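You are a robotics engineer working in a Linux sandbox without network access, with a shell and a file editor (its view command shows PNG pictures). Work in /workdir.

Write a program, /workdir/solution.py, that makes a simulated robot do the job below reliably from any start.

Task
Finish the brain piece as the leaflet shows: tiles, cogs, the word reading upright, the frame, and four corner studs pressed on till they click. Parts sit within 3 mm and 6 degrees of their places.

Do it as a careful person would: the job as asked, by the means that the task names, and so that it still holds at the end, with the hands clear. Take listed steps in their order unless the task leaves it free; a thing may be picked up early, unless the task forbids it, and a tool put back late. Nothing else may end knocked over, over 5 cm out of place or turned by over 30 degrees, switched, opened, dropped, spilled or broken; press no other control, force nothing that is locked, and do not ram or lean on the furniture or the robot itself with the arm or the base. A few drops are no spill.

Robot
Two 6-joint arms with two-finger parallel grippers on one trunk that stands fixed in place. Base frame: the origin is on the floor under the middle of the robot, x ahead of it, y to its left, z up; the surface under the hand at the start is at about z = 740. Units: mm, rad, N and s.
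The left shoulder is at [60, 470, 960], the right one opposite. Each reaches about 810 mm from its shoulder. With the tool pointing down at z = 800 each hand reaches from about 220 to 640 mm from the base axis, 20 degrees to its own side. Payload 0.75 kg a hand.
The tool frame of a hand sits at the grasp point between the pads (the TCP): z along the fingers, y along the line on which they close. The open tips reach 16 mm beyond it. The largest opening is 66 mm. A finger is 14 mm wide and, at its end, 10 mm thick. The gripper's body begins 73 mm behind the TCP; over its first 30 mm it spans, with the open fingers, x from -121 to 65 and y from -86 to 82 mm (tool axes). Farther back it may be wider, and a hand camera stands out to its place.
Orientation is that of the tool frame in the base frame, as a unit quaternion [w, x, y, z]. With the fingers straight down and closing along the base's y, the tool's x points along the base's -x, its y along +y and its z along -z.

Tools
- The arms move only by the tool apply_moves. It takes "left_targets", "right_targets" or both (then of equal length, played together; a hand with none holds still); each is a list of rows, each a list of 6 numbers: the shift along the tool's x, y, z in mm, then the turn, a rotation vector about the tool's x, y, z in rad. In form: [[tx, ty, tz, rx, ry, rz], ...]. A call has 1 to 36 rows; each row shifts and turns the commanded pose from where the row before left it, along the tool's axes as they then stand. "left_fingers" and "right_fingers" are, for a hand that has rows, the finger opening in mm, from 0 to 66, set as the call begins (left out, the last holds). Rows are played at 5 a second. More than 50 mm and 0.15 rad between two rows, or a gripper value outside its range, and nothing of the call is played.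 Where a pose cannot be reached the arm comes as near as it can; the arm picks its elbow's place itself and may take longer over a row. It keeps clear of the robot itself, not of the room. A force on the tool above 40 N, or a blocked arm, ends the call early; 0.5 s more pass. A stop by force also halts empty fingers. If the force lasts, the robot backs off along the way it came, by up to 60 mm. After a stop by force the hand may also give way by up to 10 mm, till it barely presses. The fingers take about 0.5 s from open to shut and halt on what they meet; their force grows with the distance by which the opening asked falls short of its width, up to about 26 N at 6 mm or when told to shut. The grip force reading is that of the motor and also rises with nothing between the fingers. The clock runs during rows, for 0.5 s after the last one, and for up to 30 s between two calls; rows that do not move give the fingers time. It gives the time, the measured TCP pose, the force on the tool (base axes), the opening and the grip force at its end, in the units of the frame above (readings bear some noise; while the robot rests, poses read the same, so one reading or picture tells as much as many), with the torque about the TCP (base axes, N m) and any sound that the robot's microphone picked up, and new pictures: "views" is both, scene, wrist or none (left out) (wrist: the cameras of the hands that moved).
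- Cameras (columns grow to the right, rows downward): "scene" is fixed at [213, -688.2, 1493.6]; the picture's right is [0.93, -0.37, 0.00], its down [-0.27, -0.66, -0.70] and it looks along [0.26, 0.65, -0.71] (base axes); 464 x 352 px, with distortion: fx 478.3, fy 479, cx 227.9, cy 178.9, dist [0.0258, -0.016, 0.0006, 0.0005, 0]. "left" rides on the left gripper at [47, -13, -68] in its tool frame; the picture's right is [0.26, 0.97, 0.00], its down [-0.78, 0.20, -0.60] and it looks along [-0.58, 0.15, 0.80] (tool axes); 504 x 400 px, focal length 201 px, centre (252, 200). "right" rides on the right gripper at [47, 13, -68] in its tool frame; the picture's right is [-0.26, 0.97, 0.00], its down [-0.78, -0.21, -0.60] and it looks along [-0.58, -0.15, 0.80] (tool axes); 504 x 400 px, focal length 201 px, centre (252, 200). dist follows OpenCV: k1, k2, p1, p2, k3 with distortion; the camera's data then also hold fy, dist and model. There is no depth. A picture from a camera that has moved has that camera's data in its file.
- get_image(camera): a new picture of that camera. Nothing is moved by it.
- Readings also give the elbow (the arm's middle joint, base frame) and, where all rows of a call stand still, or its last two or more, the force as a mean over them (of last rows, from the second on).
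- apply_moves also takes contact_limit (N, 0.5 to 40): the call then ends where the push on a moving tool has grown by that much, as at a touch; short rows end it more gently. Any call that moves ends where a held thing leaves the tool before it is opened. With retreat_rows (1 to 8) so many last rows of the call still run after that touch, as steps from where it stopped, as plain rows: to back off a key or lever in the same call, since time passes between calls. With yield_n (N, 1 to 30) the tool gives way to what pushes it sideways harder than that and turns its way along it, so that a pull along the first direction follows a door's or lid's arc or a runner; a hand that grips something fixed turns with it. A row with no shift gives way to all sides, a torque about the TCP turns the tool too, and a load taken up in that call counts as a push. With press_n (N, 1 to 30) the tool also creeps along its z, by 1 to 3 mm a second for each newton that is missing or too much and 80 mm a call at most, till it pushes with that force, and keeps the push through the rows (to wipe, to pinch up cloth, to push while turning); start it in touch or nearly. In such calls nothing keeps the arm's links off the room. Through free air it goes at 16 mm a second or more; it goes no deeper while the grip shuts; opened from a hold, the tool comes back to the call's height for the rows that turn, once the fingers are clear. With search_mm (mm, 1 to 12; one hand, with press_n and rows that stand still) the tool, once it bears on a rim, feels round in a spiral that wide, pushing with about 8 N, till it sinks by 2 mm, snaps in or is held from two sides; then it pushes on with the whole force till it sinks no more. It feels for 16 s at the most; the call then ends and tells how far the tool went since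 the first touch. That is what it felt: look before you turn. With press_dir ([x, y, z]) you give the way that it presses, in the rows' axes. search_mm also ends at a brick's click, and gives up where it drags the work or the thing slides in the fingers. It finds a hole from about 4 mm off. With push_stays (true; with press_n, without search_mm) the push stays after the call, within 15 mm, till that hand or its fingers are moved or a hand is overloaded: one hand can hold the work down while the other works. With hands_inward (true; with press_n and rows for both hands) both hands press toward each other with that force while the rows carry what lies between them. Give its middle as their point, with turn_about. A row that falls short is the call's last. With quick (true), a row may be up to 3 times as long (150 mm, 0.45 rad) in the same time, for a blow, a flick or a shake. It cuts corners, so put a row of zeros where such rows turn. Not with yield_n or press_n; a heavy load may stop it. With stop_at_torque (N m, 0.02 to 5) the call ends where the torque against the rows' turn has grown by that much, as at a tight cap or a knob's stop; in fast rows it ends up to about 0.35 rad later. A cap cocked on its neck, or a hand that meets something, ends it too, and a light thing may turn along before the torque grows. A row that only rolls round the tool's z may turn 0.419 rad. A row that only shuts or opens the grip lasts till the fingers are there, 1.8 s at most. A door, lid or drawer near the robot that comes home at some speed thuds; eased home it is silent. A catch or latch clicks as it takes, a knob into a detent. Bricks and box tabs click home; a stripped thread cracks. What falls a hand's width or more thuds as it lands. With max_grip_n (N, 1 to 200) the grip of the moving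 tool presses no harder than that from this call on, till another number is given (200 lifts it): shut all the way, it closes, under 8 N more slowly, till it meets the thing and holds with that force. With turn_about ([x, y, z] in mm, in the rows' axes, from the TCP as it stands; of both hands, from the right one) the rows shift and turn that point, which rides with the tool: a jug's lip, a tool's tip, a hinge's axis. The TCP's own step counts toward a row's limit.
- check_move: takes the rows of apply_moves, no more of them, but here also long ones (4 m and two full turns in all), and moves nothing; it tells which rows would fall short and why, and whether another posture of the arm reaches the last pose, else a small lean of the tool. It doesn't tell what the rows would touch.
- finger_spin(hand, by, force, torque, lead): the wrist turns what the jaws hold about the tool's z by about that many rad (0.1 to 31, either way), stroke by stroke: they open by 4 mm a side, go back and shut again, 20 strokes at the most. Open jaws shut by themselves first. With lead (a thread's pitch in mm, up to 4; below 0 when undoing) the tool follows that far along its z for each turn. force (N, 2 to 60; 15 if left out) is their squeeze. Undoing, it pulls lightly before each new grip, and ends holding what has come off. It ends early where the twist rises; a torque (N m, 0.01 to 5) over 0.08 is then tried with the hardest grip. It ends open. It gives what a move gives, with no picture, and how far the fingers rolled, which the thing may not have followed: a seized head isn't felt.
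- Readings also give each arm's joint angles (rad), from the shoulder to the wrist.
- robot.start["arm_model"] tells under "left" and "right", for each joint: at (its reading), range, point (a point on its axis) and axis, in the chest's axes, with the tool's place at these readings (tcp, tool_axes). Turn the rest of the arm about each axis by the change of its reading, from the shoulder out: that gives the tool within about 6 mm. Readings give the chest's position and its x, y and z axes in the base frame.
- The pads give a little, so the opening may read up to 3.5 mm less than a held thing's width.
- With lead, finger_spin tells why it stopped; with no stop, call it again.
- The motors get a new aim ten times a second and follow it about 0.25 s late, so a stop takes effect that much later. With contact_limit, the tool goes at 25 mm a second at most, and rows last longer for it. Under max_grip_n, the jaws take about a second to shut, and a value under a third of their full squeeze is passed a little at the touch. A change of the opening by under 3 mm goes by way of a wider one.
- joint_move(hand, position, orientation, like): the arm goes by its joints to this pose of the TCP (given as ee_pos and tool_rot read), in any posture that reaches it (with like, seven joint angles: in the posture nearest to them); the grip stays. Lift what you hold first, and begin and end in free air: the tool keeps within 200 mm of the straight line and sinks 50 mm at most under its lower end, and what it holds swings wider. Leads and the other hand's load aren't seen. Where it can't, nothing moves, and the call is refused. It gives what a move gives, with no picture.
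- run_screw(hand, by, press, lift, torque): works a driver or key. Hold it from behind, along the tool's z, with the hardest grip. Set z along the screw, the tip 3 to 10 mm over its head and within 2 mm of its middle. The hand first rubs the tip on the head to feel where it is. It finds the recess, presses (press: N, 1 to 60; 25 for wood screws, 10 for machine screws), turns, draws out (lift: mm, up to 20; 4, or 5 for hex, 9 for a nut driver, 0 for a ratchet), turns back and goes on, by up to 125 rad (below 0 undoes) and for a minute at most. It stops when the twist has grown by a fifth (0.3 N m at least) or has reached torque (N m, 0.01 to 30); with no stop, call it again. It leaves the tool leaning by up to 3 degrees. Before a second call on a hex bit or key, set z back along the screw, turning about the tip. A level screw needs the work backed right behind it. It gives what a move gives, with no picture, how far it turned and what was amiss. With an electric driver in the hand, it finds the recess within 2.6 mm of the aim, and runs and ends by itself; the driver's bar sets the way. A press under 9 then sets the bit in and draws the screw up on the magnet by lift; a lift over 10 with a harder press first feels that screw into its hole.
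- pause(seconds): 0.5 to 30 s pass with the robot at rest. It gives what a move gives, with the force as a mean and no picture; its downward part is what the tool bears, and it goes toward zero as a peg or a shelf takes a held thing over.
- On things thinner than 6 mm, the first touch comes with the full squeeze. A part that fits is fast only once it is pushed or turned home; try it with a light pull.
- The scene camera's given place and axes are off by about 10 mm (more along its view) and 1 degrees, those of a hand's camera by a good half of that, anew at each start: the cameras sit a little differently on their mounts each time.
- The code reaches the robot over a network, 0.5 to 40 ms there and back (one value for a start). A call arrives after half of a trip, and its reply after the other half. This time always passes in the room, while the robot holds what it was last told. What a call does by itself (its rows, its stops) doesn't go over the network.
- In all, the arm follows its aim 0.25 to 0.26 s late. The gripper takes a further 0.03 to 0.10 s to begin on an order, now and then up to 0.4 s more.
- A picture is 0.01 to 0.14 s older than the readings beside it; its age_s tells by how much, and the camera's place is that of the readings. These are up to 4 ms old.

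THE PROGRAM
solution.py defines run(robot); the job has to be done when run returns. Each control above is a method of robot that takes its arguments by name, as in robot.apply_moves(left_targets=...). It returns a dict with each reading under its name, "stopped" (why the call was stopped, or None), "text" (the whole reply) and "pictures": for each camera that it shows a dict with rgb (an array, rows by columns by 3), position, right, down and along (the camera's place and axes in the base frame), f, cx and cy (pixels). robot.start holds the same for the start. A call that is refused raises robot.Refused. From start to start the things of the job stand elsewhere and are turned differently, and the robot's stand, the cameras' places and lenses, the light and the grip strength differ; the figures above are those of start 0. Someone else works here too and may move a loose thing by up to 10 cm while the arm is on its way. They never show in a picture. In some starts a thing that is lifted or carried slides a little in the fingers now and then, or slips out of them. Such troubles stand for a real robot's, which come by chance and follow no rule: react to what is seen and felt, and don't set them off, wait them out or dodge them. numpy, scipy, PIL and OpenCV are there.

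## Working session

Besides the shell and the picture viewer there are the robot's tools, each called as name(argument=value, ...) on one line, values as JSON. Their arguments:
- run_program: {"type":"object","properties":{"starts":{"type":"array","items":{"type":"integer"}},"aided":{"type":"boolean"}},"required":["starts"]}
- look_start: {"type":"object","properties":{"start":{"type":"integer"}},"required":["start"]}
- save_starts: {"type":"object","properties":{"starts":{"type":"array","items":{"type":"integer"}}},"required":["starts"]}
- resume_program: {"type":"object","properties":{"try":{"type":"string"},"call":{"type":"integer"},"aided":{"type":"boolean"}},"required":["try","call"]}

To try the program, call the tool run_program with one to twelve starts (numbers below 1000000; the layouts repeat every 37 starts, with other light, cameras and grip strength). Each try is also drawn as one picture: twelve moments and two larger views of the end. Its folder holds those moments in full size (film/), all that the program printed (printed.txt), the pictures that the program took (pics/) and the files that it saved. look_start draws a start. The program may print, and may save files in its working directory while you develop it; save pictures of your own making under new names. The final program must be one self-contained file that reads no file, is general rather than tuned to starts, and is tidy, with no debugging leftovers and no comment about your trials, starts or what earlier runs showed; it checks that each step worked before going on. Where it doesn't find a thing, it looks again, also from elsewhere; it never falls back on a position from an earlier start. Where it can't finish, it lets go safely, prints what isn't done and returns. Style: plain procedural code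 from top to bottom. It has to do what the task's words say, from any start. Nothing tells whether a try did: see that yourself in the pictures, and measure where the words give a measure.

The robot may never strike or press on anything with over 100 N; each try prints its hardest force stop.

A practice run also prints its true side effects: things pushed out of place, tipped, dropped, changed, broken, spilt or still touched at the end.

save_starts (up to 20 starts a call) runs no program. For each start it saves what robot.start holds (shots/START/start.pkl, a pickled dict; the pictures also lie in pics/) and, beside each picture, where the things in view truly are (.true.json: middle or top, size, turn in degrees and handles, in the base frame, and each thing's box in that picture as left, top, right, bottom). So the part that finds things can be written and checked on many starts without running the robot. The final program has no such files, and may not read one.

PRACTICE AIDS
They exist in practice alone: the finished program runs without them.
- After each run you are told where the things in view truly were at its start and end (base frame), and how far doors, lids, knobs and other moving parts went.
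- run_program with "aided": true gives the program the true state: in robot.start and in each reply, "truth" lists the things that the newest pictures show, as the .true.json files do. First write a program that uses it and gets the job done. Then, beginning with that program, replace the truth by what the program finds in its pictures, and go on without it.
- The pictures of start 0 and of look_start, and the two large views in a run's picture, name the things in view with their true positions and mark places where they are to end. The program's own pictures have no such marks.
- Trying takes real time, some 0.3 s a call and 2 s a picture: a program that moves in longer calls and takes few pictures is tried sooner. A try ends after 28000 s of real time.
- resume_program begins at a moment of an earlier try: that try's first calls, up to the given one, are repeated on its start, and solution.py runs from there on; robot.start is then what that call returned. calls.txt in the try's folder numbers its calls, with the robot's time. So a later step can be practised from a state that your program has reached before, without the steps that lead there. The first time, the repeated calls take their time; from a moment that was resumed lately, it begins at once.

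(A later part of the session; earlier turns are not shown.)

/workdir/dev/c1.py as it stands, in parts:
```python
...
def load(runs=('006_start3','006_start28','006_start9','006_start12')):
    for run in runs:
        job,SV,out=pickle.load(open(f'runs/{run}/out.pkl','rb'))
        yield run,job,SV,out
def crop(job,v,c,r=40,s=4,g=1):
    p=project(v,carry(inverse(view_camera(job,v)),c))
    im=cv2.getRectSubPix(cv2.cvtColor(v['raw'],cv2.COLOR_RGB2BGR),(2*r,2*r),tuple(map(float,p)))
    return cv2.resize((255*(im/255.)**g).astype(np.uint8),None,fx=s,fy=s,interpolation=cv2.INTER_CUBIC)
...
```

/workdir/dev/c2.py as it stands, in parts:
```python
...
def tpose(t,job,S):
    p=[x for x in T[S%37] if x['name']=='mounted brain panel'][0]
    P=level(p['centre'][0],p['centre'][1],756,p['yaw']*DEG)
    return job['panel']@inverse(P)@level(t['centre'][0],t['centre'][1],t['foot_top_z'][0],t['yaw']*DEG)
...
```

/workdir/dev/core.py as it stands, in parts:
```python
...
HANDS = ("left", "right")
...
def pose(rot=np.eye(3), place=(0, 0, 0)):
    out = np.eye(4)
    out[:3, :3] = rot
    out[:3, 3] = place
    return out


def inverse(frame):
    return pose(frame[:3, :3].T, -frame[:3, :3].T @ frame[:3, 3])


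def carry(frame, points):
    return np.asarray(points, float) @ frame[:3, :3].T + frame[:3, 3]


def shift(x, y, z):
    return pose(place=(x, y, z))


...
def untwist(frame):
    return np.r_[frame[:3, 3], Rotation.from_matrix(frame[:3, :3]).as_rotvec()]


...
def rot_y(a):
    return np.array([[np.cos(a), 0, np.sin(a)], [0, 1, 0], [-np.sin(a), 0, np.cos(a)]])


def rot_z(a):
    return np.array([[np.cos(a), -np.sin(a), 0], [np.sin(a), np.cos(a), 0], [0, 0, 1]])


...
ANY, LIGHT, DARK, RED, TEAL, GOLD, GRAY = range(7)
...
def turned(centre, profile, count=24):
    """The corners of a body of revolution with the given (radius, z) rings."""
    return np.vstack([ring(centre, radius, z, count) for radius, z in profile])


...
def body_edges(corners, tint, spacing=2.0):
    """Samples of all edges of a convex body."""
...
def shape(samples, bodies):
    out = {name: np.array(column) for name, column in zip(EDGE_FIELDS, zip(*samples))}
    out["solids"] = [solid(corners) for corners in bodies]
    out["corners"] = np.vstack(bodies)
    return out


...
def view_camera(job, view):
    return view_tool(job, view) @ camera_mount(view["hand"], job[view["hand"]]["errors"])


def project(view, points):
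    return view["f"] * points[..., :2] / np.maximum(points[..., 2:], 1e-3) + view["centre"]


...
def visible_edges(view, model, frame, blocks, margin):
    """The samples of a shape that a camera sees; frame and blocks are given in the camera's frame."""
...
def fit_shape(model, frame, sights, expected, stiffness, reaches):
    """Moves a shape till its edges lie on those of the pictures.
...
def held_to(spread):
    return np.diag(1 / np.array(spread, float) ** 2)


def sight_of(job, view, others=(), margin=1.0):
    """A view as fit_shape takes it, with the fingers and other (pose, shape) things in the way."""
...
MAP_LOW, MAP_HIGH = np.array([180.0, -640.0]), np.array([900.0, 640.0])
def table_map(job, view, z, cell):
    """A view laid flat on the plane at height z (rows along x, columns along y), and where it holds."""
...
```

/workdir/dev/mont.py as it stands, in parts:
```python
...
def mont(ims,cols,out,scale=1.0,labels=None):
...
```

View /workdir/dev/a.png

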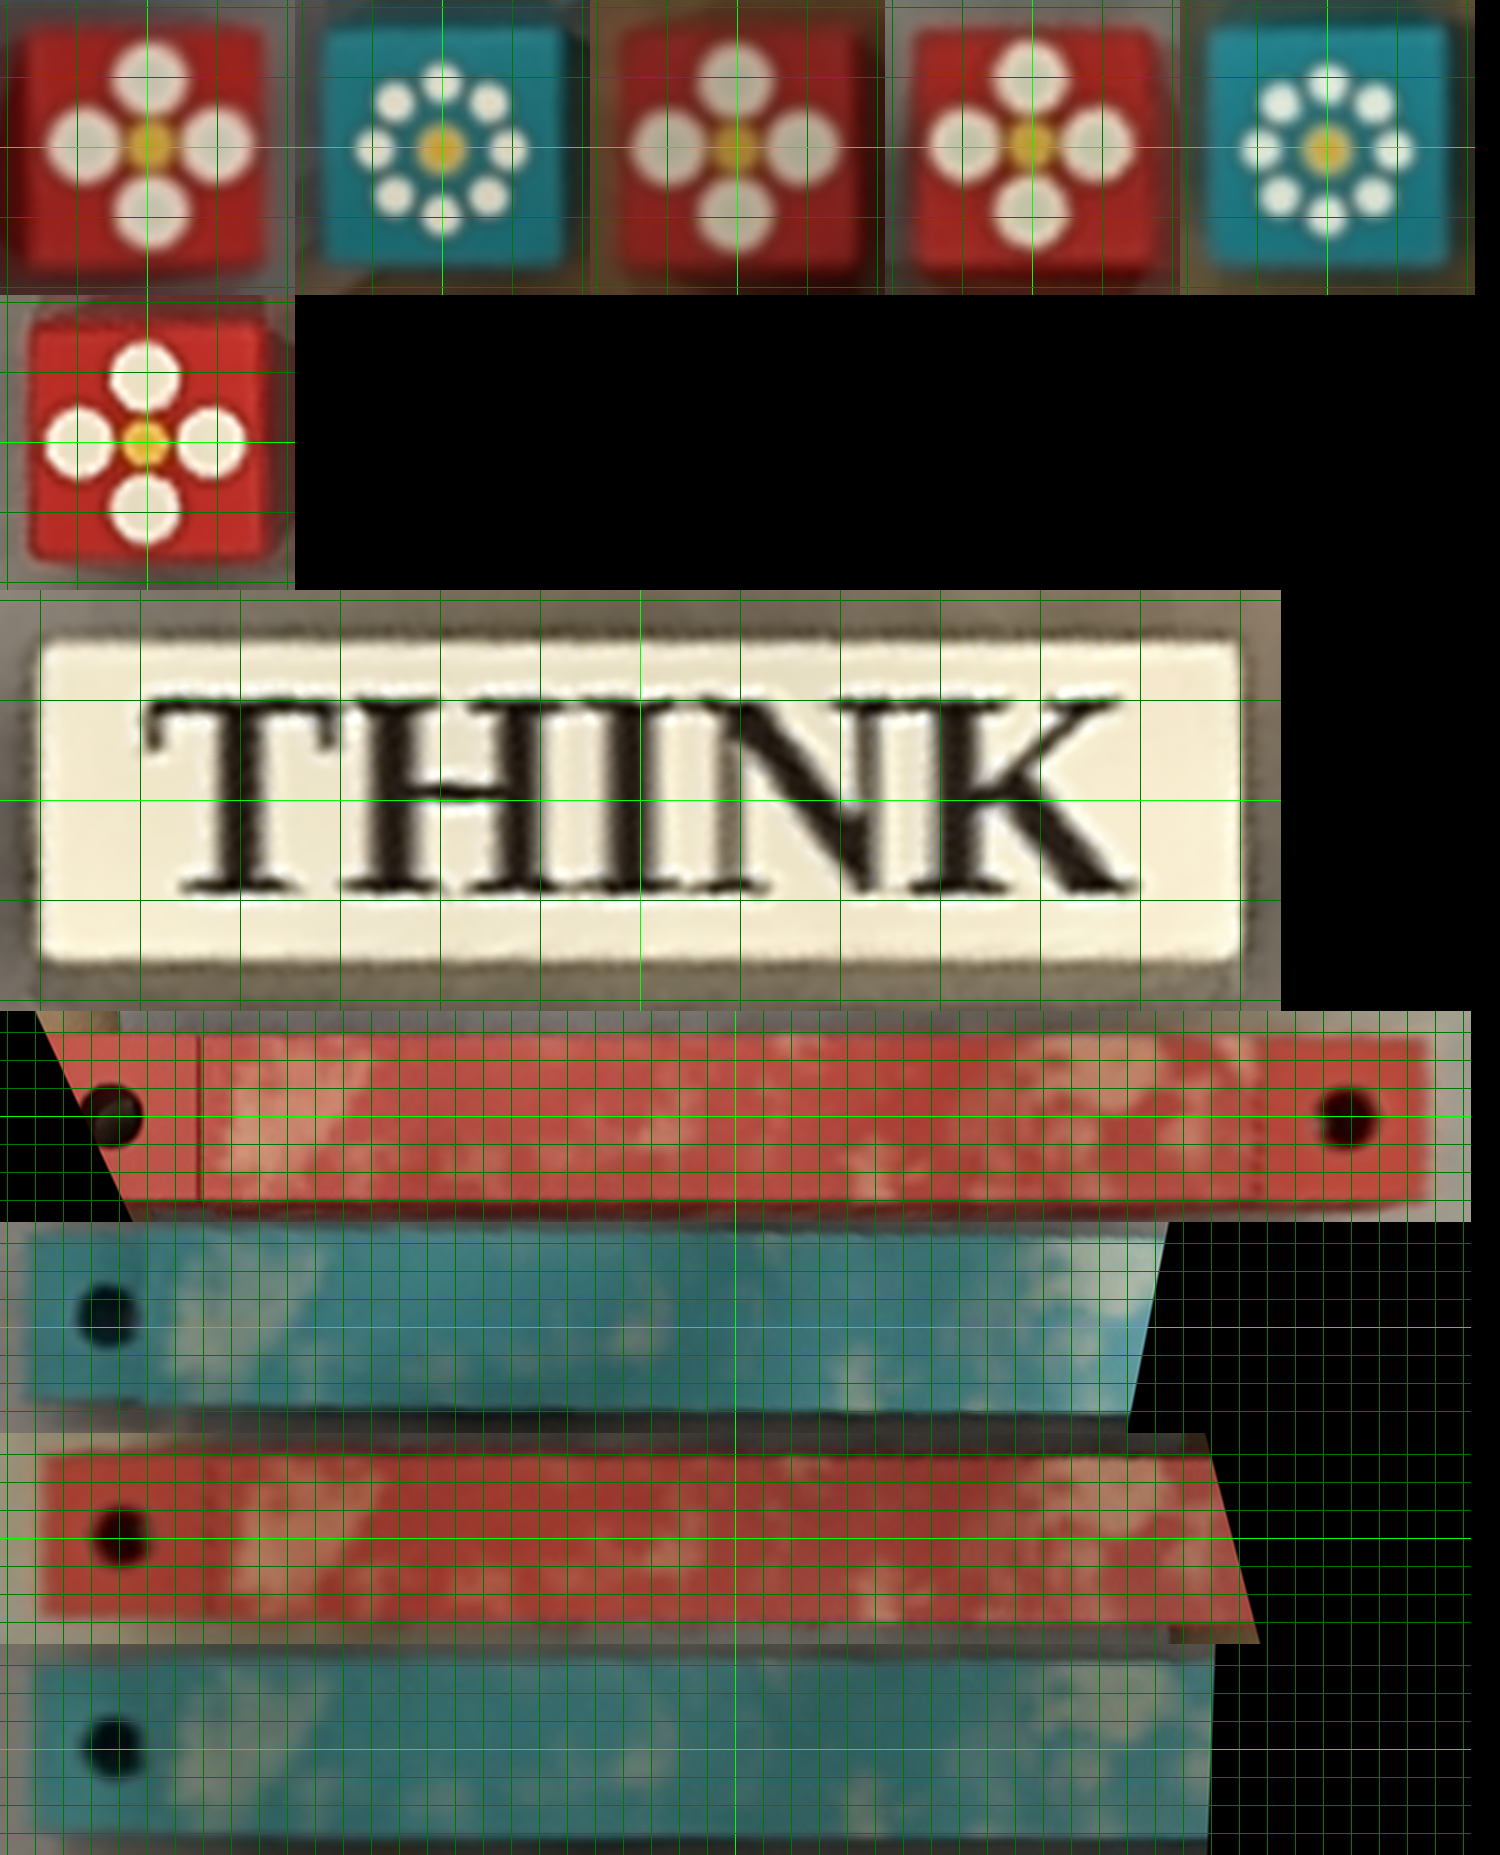

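```bash
cd /workdir; ls runs/006_start9/film; cat > dev/c4.py <<'E'
import sys,pickle; sys.path.insert(0,'dev'); from c2 import *
from scipy.optimize import minimize
def studshape(r,h,top,e=1.0):
    a=np.linspace(0,np.pi/2*0.95,6)
    c=turned((0,0),[(r,0)]+[(r*np.cos(t)**e,h+(top-h)*np.sin(t)**e) for t in a],20)
    return shape([s[:5]+(False,) for s in body_edges(c,GOLD,1.5)],[c])
ims=[]
for run,job,SV,out in load():
    for i,(t,v,e) in enumerate(out):
        if i%4 or 'stud' not in t['name'] or t['tilt']>100: continue
        f=tpose(t,job,int(run.split('start')[1])); vs=[o[1] for o in out[i:i+4]]
        if t['tilt']>40:
            m=studshape(9.5,9,15.5)
            fs=[f@shift(0,0,9.5)@pose(rot_z(a)@rot_y(np.pi/2))@shift(0,0,-7.7) for a in np.arange(12)*np.pi/6]
            f=max((fit_shape(m,g,[sight_of(job,v) for v in vs],g,held_to([5,5,5,.3,.3,.1]),(8,6,4,3,2,2)) for g in fs),key=lambda x:x['match'])['pose']
        for par in [(9.5,7,15.5),(9.5,8,15.5),(9.5,9,15.5),(9.5,10,15.5),(9.5,11,15.5),(9.3,9,15.5),(9.7,9,15.5),(9.5,9,16.5)]:
            m=studshape(*par)
            fits=[fit_shape(m,f,[sight_of(job,v)],f,held_to([5,5,1,.05,.05,.1]),(6,4,3,2,2)) for v in vs]
            print(run,t['tilt'],par,np.round([x['match'] for x in fits],2),np.round(np.mean([untwist(inverse(f)@x['pose'])[:3] for x in fits],0),1))
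        m=studshape(9.5,9,15.5)
        for v in vs[1:]:
            ft=fit_shape(m,f,[sight_of(job,v)],f,held_to([5,5,1,.05,.05,.1]),(6,4,3,2,2)); s=sight_of(job,v); c=carry(ft['pose'],[0,0,8])
            im=crop(job,v,c,32,4); p=project(v,carry(inverse(s[1]),c))
            for a in visible_edges(v,m,inverse(s[1])@ft['pose'],[],0)['pixel']: cv2.circle(im,tuple(int(x) for x in (a-p+32)*4),1,(0,255,0),-1)
            ims.append(im)
mont(ims[:12],6,'dev/b.png')
import glob
F=sorted(glob.glob('runs/006_start9/film/*.png')); mont([cv2.imread(f) for f in F[4:10]],3,'dev/a.png'); a=cv2.imread('dev/a.png'); a=cv2.resize(a,(1536,a.shape[0]*1536//a.shape[1])); cv2.imwrite('dev/a.png',np.vstack([cv2.imread('dev/b.png'),a]))
E
python3 dev/c4.py | head -24
```

```text
00_0s.png
01_12s.png
02_29s.png
03_37s.png
04_52s.png
05_67s.png
06_83s.png
07_95s.png
08_110s.png
09_118s.png
10_134s.png
11_149s.png
006_start3 0 (9.5, 7, 15.5) [0.91 0.81 0.73 0.73] [ 1.2 -0.1 -0.1]
006_start3 0 (9.5, 8, 15.5) [0.89 0.83 0.72 0.74] [ 1.3 -0.1 -0.4]
006_start3 0 (9.5, 9, 15.5) [0.92 0.84 0.72 0.81] [ 1.3 -0.  -0.5]
006_start3 0 (9.5, 10, 15.5) [0.91 0.87 0.69 0.73] [ 1.3 -0.1 -0.8]
006_start3 0 (9.5, 11, 15.5) [0.85 0.79 0.69 0.85] [ 1.5  0.  -0.7]
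006_start3 0 (9.3, 9, 15.5) [0.92 0.83 0.73 0.77] [ 1.3  0.2 -0.1]
006_start3 0 (9.7, 9, 15.5) [0.79 0.79 0.69 0.69] [ 1.4 -0.2 -1. ]
006_start3 0 (9.5, 9, 16.5) [0.88 0.85 0.72 0.78] [ 1.3 -0.1 -0.8]
006_start3 90 (9.5, 7, 15.5) [0.8  0.57 0.68 0.62] [-0.4 -0.2  0.2]
006_start3 90 (9.5, 8, 15.5) [0.83 0.59 0.71 0.69] [ 0.1 -0.1  0.1]
006_start3 90 (9.5, 9, 15.5) [0.8  0.6  0.75 0.7 ] [ 0.8  0.1 -0. ]
006_start3 90 (9.5, 10, 15.5) [0.76 0.6  0.74 0.72] [ 1.3  0.2 -0.1]
006_start3 90 (9.5, 11, 15.5) [0.71 0.56 0.67 0.65] [ 1.5  0.2 -0.2]
006_start3 90 (9.3, 9, 15.5) [0.8  0.61 0.76 0.74] [-0.8 -0.2  0. ]
006_start3 90 (9.7, 9, 15.5) [0.78 0.6  0.71 0.69] [ 2.   0.4 -0.1]
006_start3 90 (9.5, 9, 16.5) [0.78 0.58 0.75 0.71] [ 2.7  0.6 -0.7]
006_start28 0 (9.5, 7, 15.5) [0.67 0.63 0.69 0.63] [-0.  -0.9 -0.2]
006_start28 0 (9.5, 8, 15.5) [0.64 0.62 0.69 0.58] [ 0.1 -0.7 -0.5]
006_start28 0 (9.5, 9, 15.5) [0.63 0.61 0.66 0.64] [ 0.1 -0.7 -0.8]
006_start28 0 (9.5, 10, 15.5) [0.59 0.62 0.55 0.64] [ 0.2 -0.6 -0.9]
006_start28 0 (9.5, 11, 15.5) [0.54 0.54 0.5  0.62] [ 0.4 -0.2 -0.8]
006_start28 0 (9.3, 9, 15.5) [0.69 0.66 0.7  0.64] [ 0.2 -0.6 -0.3]
006_start28 0 (9.7, 9, 15.5) [0.52 0.55 0.54 0.58] [ 0.1 -0.7 -0.9]
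006_start28 0 (9.5, 9, 16.5) [0.65 0.6  0.68 0.6 ] [ 0.1 -0.7 -0.8]
```

View /workdir/dev/a.png

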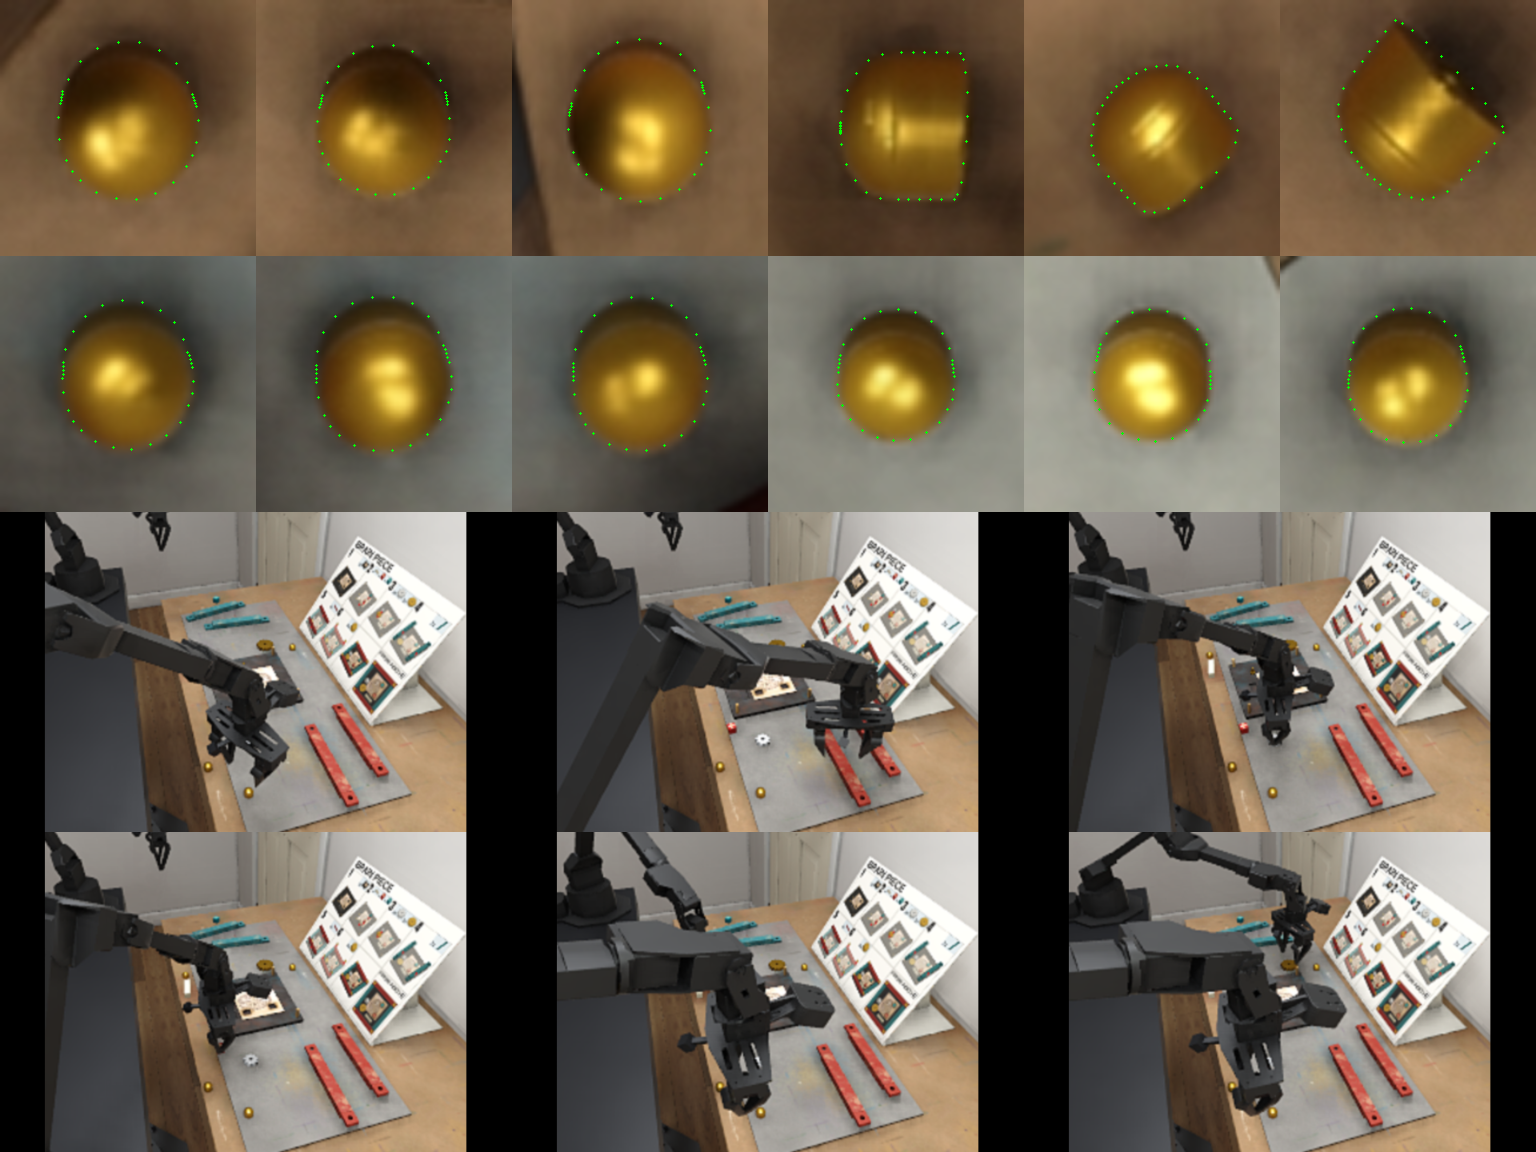

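```bash
cd /workdir; python3 - <<'E'
import pickle,numpy as np
r=pickle.load(open('shots/0/start.pkl','rb'))
m=r['arm_model']['left']
print(m if len(str(m))<1500 else {k:(v if k!='joints' else [(j['range']) for j in v]) for k,v in m.items()})
T=pickle.load(open('dev/truth0.pkl','rb'))
for s in T:
    p=[t for t in T[s] if 'panel' in t['name']][0]; b=[t for t in T[s] if 'board' in t['name']][0]; l=[t for t in T[s] if 'leaflet' in t['name']]
    print(s,p['centre'][:2],p['yaw'],b['centre'][:2],b['yaw'],(l[0]['centre'][:2],l[0]['yaw']) if l else '', [(t['name'],t['tilt']) for t in T[s] if t.get('tilt',0)>2])
E
```

```text
{'at': [0.91996, 0.3625, 0.0, 1.2254, 0.0007, 1.56783, 0.91857], 'range': [[-3.05433, 3.05433], [-1.81514, 1.22173], [0.0, 0.0], [0.03491, 3.10669], [-3.05433, 3.05433], [-1.8326, 2.19911], [-3.05433, 3.05433]], 'point': [[60.0, 470.0, -48.0], [60.0, 470.0, 0.0], [60.0, 470.0, 0.0], [158.2, 341.1, 259.4], [279.3, 182.0, 256.0], [339.9, 102.4, 254.2], [338.9, 103.6, 149.5]], 'axis': [[0.0, 0.0, -1.0], [0.7956, 0.6058, 0.0], [0.0, 0.0, 0.0], [0.7956, 0.6058, 0.0], [-0.6057, 0.7955, 0.0171], [0.7956, 0.6058, -0.0007], [0.0092, -0.0109, 0.9999]], 'slides': [False, False, False, False, False, False, False], 'tcp': [338.1, 104.6, 54.5], 'tool_axes': [[-1.0, 0.0007, 0.0084], [0.0008, 0.9999, 0.0109], [-0.0084, 0.0109, -0.9999]]}
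0 [452.0, -50.0] -90.0 [492.0, -50.0] -90.0  [('red flower tile', 90), ('teal frame bar', 6), ('corner stud', 24)]
1 [452.0, -50.0] -90.0 [492.0, -50.0] -90.0  [('red flower tile', 25), ('corner stud', 23)]
2 [452.0, 50.0] -90.0 [492.0, 50.0] -90.0  [('red frame bar', 6)]
3 [462.0, -8.0] 164.0 [492.0, 50.0] -90.0  [('corner stud', 90)]
4 [446.0, 19.0] -90.0 [486.0, 19.0] -90.0  [('small cog', 14), ('red frame bar', 3), ('corner stud', 26)]
5 [452.0, -50.0] -90.0 [492.0, -50.0] -90.0  [('corner stud', 27)]
6 [452.0, -50.0] -90.0 [492.0, -50.0] -90.0  []
7 [459.0, -57.0] 77.0 [492.0, -50.0] -90.0  []
8 [400.0, 60.0] -98.0 [492.0, 50.0] -90.0 ([762.0, 50.0], -90.0) []
9 [452.0, 0.0] -90.0 [492.0, 0.0] -90.0  [('word block', 90)]
10 [353.0, -75.0] 87.0 [424.0, -58.0] -89.0 ([714.0, -33.0], -91.0) [('red frame bar', 3)]
11 [452.0, 50.0] -90.0 [492.0, 50.0] -90.0  [('large cog', 8)]
12 [402.0, 0.0] -90.0 [442.0, 0.0] -90.0  [('teal frame bar', 9)]
13 [452.0, -50.0] -90.0 [492.0, -50.0] -90.0 ([764.0, -64.0], -90.0) [('teal frame bar', 3), ('red frame bar', 3)]
14 [452.0, 100.0] -90.0 [492.0, 100.0] -90.0  [('small cog', 14)]
15 [502.0, 0.0] -90.0 [542.0, 0.0] -90.0  [('small cog', 19), ('word block', 7), ('teal frame bar', 3)]
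16 [414.0, 25.0] -178.0 [492.0, -50.0] -90.0 ([762.0, -50.0], -90.0) []
17 [402.0, 0.0] -90.0 [442.0, 0.0] -90.0 ([712.0, 0.0], -90.0) [('large cog', 8)]
18 [393.0, 25.0] 179.0 [488.0, -54.0] -90.0  [('large cog', 10), ('small cog', 22)]
19 [502.0, -50.0] -90.0 [542.0, -50.0] -90.0  [('small cog', 23), ('red frame bar', 4)]
20 [402.0, 0.0] -90.0 [442.0, 0.0] -90.0 ([712.0, 0.0], -90.0) [('red flower tile', 27), ('large cog', 9)]
21 [452.0, 50.0] -90.0 [492.0, 50.0] -90.0  [('large cog', 8), ('red frame bar', 5)]
22 [402.0, 47.0] -179.0 [471.0, 31.0] -89.0  []
23 [402.0, -100.0] -90.0 [442.0, -100.0] -90.0 ([712.0, -100.0], -90.0) [('red frame bar', 3)]
24 [463.0, 90.0] -179.0 [492.0, 50.0] -90.0  [('red frame bar', 3), ('corner stud', 28)]
25 [452.0, -50.0] -90.0 [492.0, -50.0] -90.0 ([762.0, -50.0], -90.0) []
26 [452.0, -50.0] -90.0 [492.0, -50.0] -90.0  [('red frame bar', 3)]
27 [452.0, -100.0] -90.0 [492.0, -100.0] -90.0  []
28 [452.0, 50.0] -90.0 [492.0, 50.0] -90.0 ([762.0, 50.0], -90.0) [('corner stud', 180)]
29 [391.0, 0.0] 94.0 [492.0, 50.0] -90.0 ([762.0, 50.0], -90.0) [('teal frame bar', 6), ('corner stud', 28)]
30 [360.0, -69.0] -4.0 [428.0, -99.0] -92.0 ([712.0, -100.0], -90.0) [('teal frame bar', 8), ('red frame bar', 3), ('corner stud', 180)]
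31 [391.0, -138.0] -1.0 [492.0, -150.0] -90.0  []
32 [452.0, -50.0] -90.0 [492.0, -50.0] -90.0 ([767.0, -52.0], -91.0) []
33 [402.0, 0.0] -90.0 [442.0, 0.0] -90.0  [('red frame bar', 5)]
34 [452.0, -50.0] -90.0 [492.0, -50.0] -90.0 ([762.0, -50.0], -90.0) []
35 [444.0, -133.0] 175.0 [492.0, -100.0] -90.0  [('large cog', 12)]
36 [402.0, 0.0] -90.0 [442.0, 0.0] -90.0  [('teal frame bar', 3), ('teal frame bar', 4)]
```

```bash
cd /workdir; cat > dev/c5.py <<'E'
import sys,pickle; sys.path.insert(0,'dev'); from c1 import *
ims=[]
for run,job,SV,out in load():
    acc=0;ws=0
    for h in HANDS:
        ring_=[];pap=[]
        x,y=np.meshgrid(*(np.arange(l,hh,2.0) for l,hh in zip(MAP_LOW,MAP_HIGH)),indexing='ij'); uv=carry(inverse(job['panel']),np.dstack([x,y,0*x+756])); d=abs(uv[...,:2]).max(2)
        M=[table_map(job,v,750,2.0) for v in SV[h]]
        for f,ok in M:
            ring_.append(f[ok&(d>120)&(d<200)&(abs(x-job['panel'][0,3])<100)]); pap.append(f[ok&(abs(uv[...,0]-12)<40)&(abs(uv[...,1]-12)<40)])
        print(run,h,[np.median(r,0).round().tolist() for r in ring_ if len(r)>2000],np.percentile(np.vstack(pap),70,axis=0))
        g=np.median(np.vstack(ring_),0)
        for (f,ok),v in zip(M,SV[h]):
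            c=view_camera(job,v)[:3,3]; w=ok*((c[2]-750)/((x-c[0])**2+(y-c[1])**2+(c[2]-750)**2))**6*1e14
            acc=acc+w[...,None]*f*(130/g); ws=ws+w
    ims.append(cv2.cvtColor(np.clip(acc/(ws[...,None]+1e-9),0,255).astype(np.uint8)[::-1,::-1],cv2.COLOR_RGB2BGR))
mont(ims,2,'dev/a.png',1.2)
E
python3 dev/c5.py
```

```text
006_start3 left [[163.0, 158.0, 150.0], [175.0, 166.0, 156.0], [154.0, 149.0, 143.0], [166.0, 162.0, 156.0]] [249.04843 233.26367 211.43613]
006_start3 right [[154.0, 150.0, 143.0], [164.0, 159.0, 153.0], [155.0, 146.0, 130.0], [150.0, 143.0, 133.0], [160.0, 155.0, 147.0]] [238.6875  223.90312 202.2203 ]
006_start28 left [[132.0, 130.0, 121.0], [142.0, 138.0, 128.0], [150.0, 146.0, 136.0], [143.0, 142.0, 132.0], [127.0, 124.0, 116.0]] [215.10547 197.64062 174.6211 ]
006_start28 right [[167.0, 165.0, 154.0], [154.0, 152.0, 141.0], [139.0, 136.0, 125.0], [134.0, 134.0, 123.0]] [248.38184 231.50244 200.2627 ]
006_start9 left [[165.0, 168.0, 160.0], [181.0, 185.0, 178.0], [164.0, 166.0, 160.0], [138.0, 141.0, 135.0], [148.0, 151.0, 136.0]] [254.06192 251.1713  232.6873 ]
006_start9 right [[171.0, 172.0, 160.0], [157.0, 157.0, 146.0], [148.0, 149.0, 137.0], [136.0, 136.0, 124.0], [157.0, 157.0, 146.0]] [241.42032 229.24805 199.27617]
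006_start12 left [[168.0, 162.0, 152.0], [145.0, 139.0, 127.0], [164.0, 159.0, 147.0], [157.0, 152.0, 138.0]] [251.17207 232.90234 205.73906]
006_start12 right [[176.0, 167.0, 154.0], [142.0, 132.0, 120.0], [168.0, 158.0, 146.0]] [249.48653 229.10078 199.41972]
```

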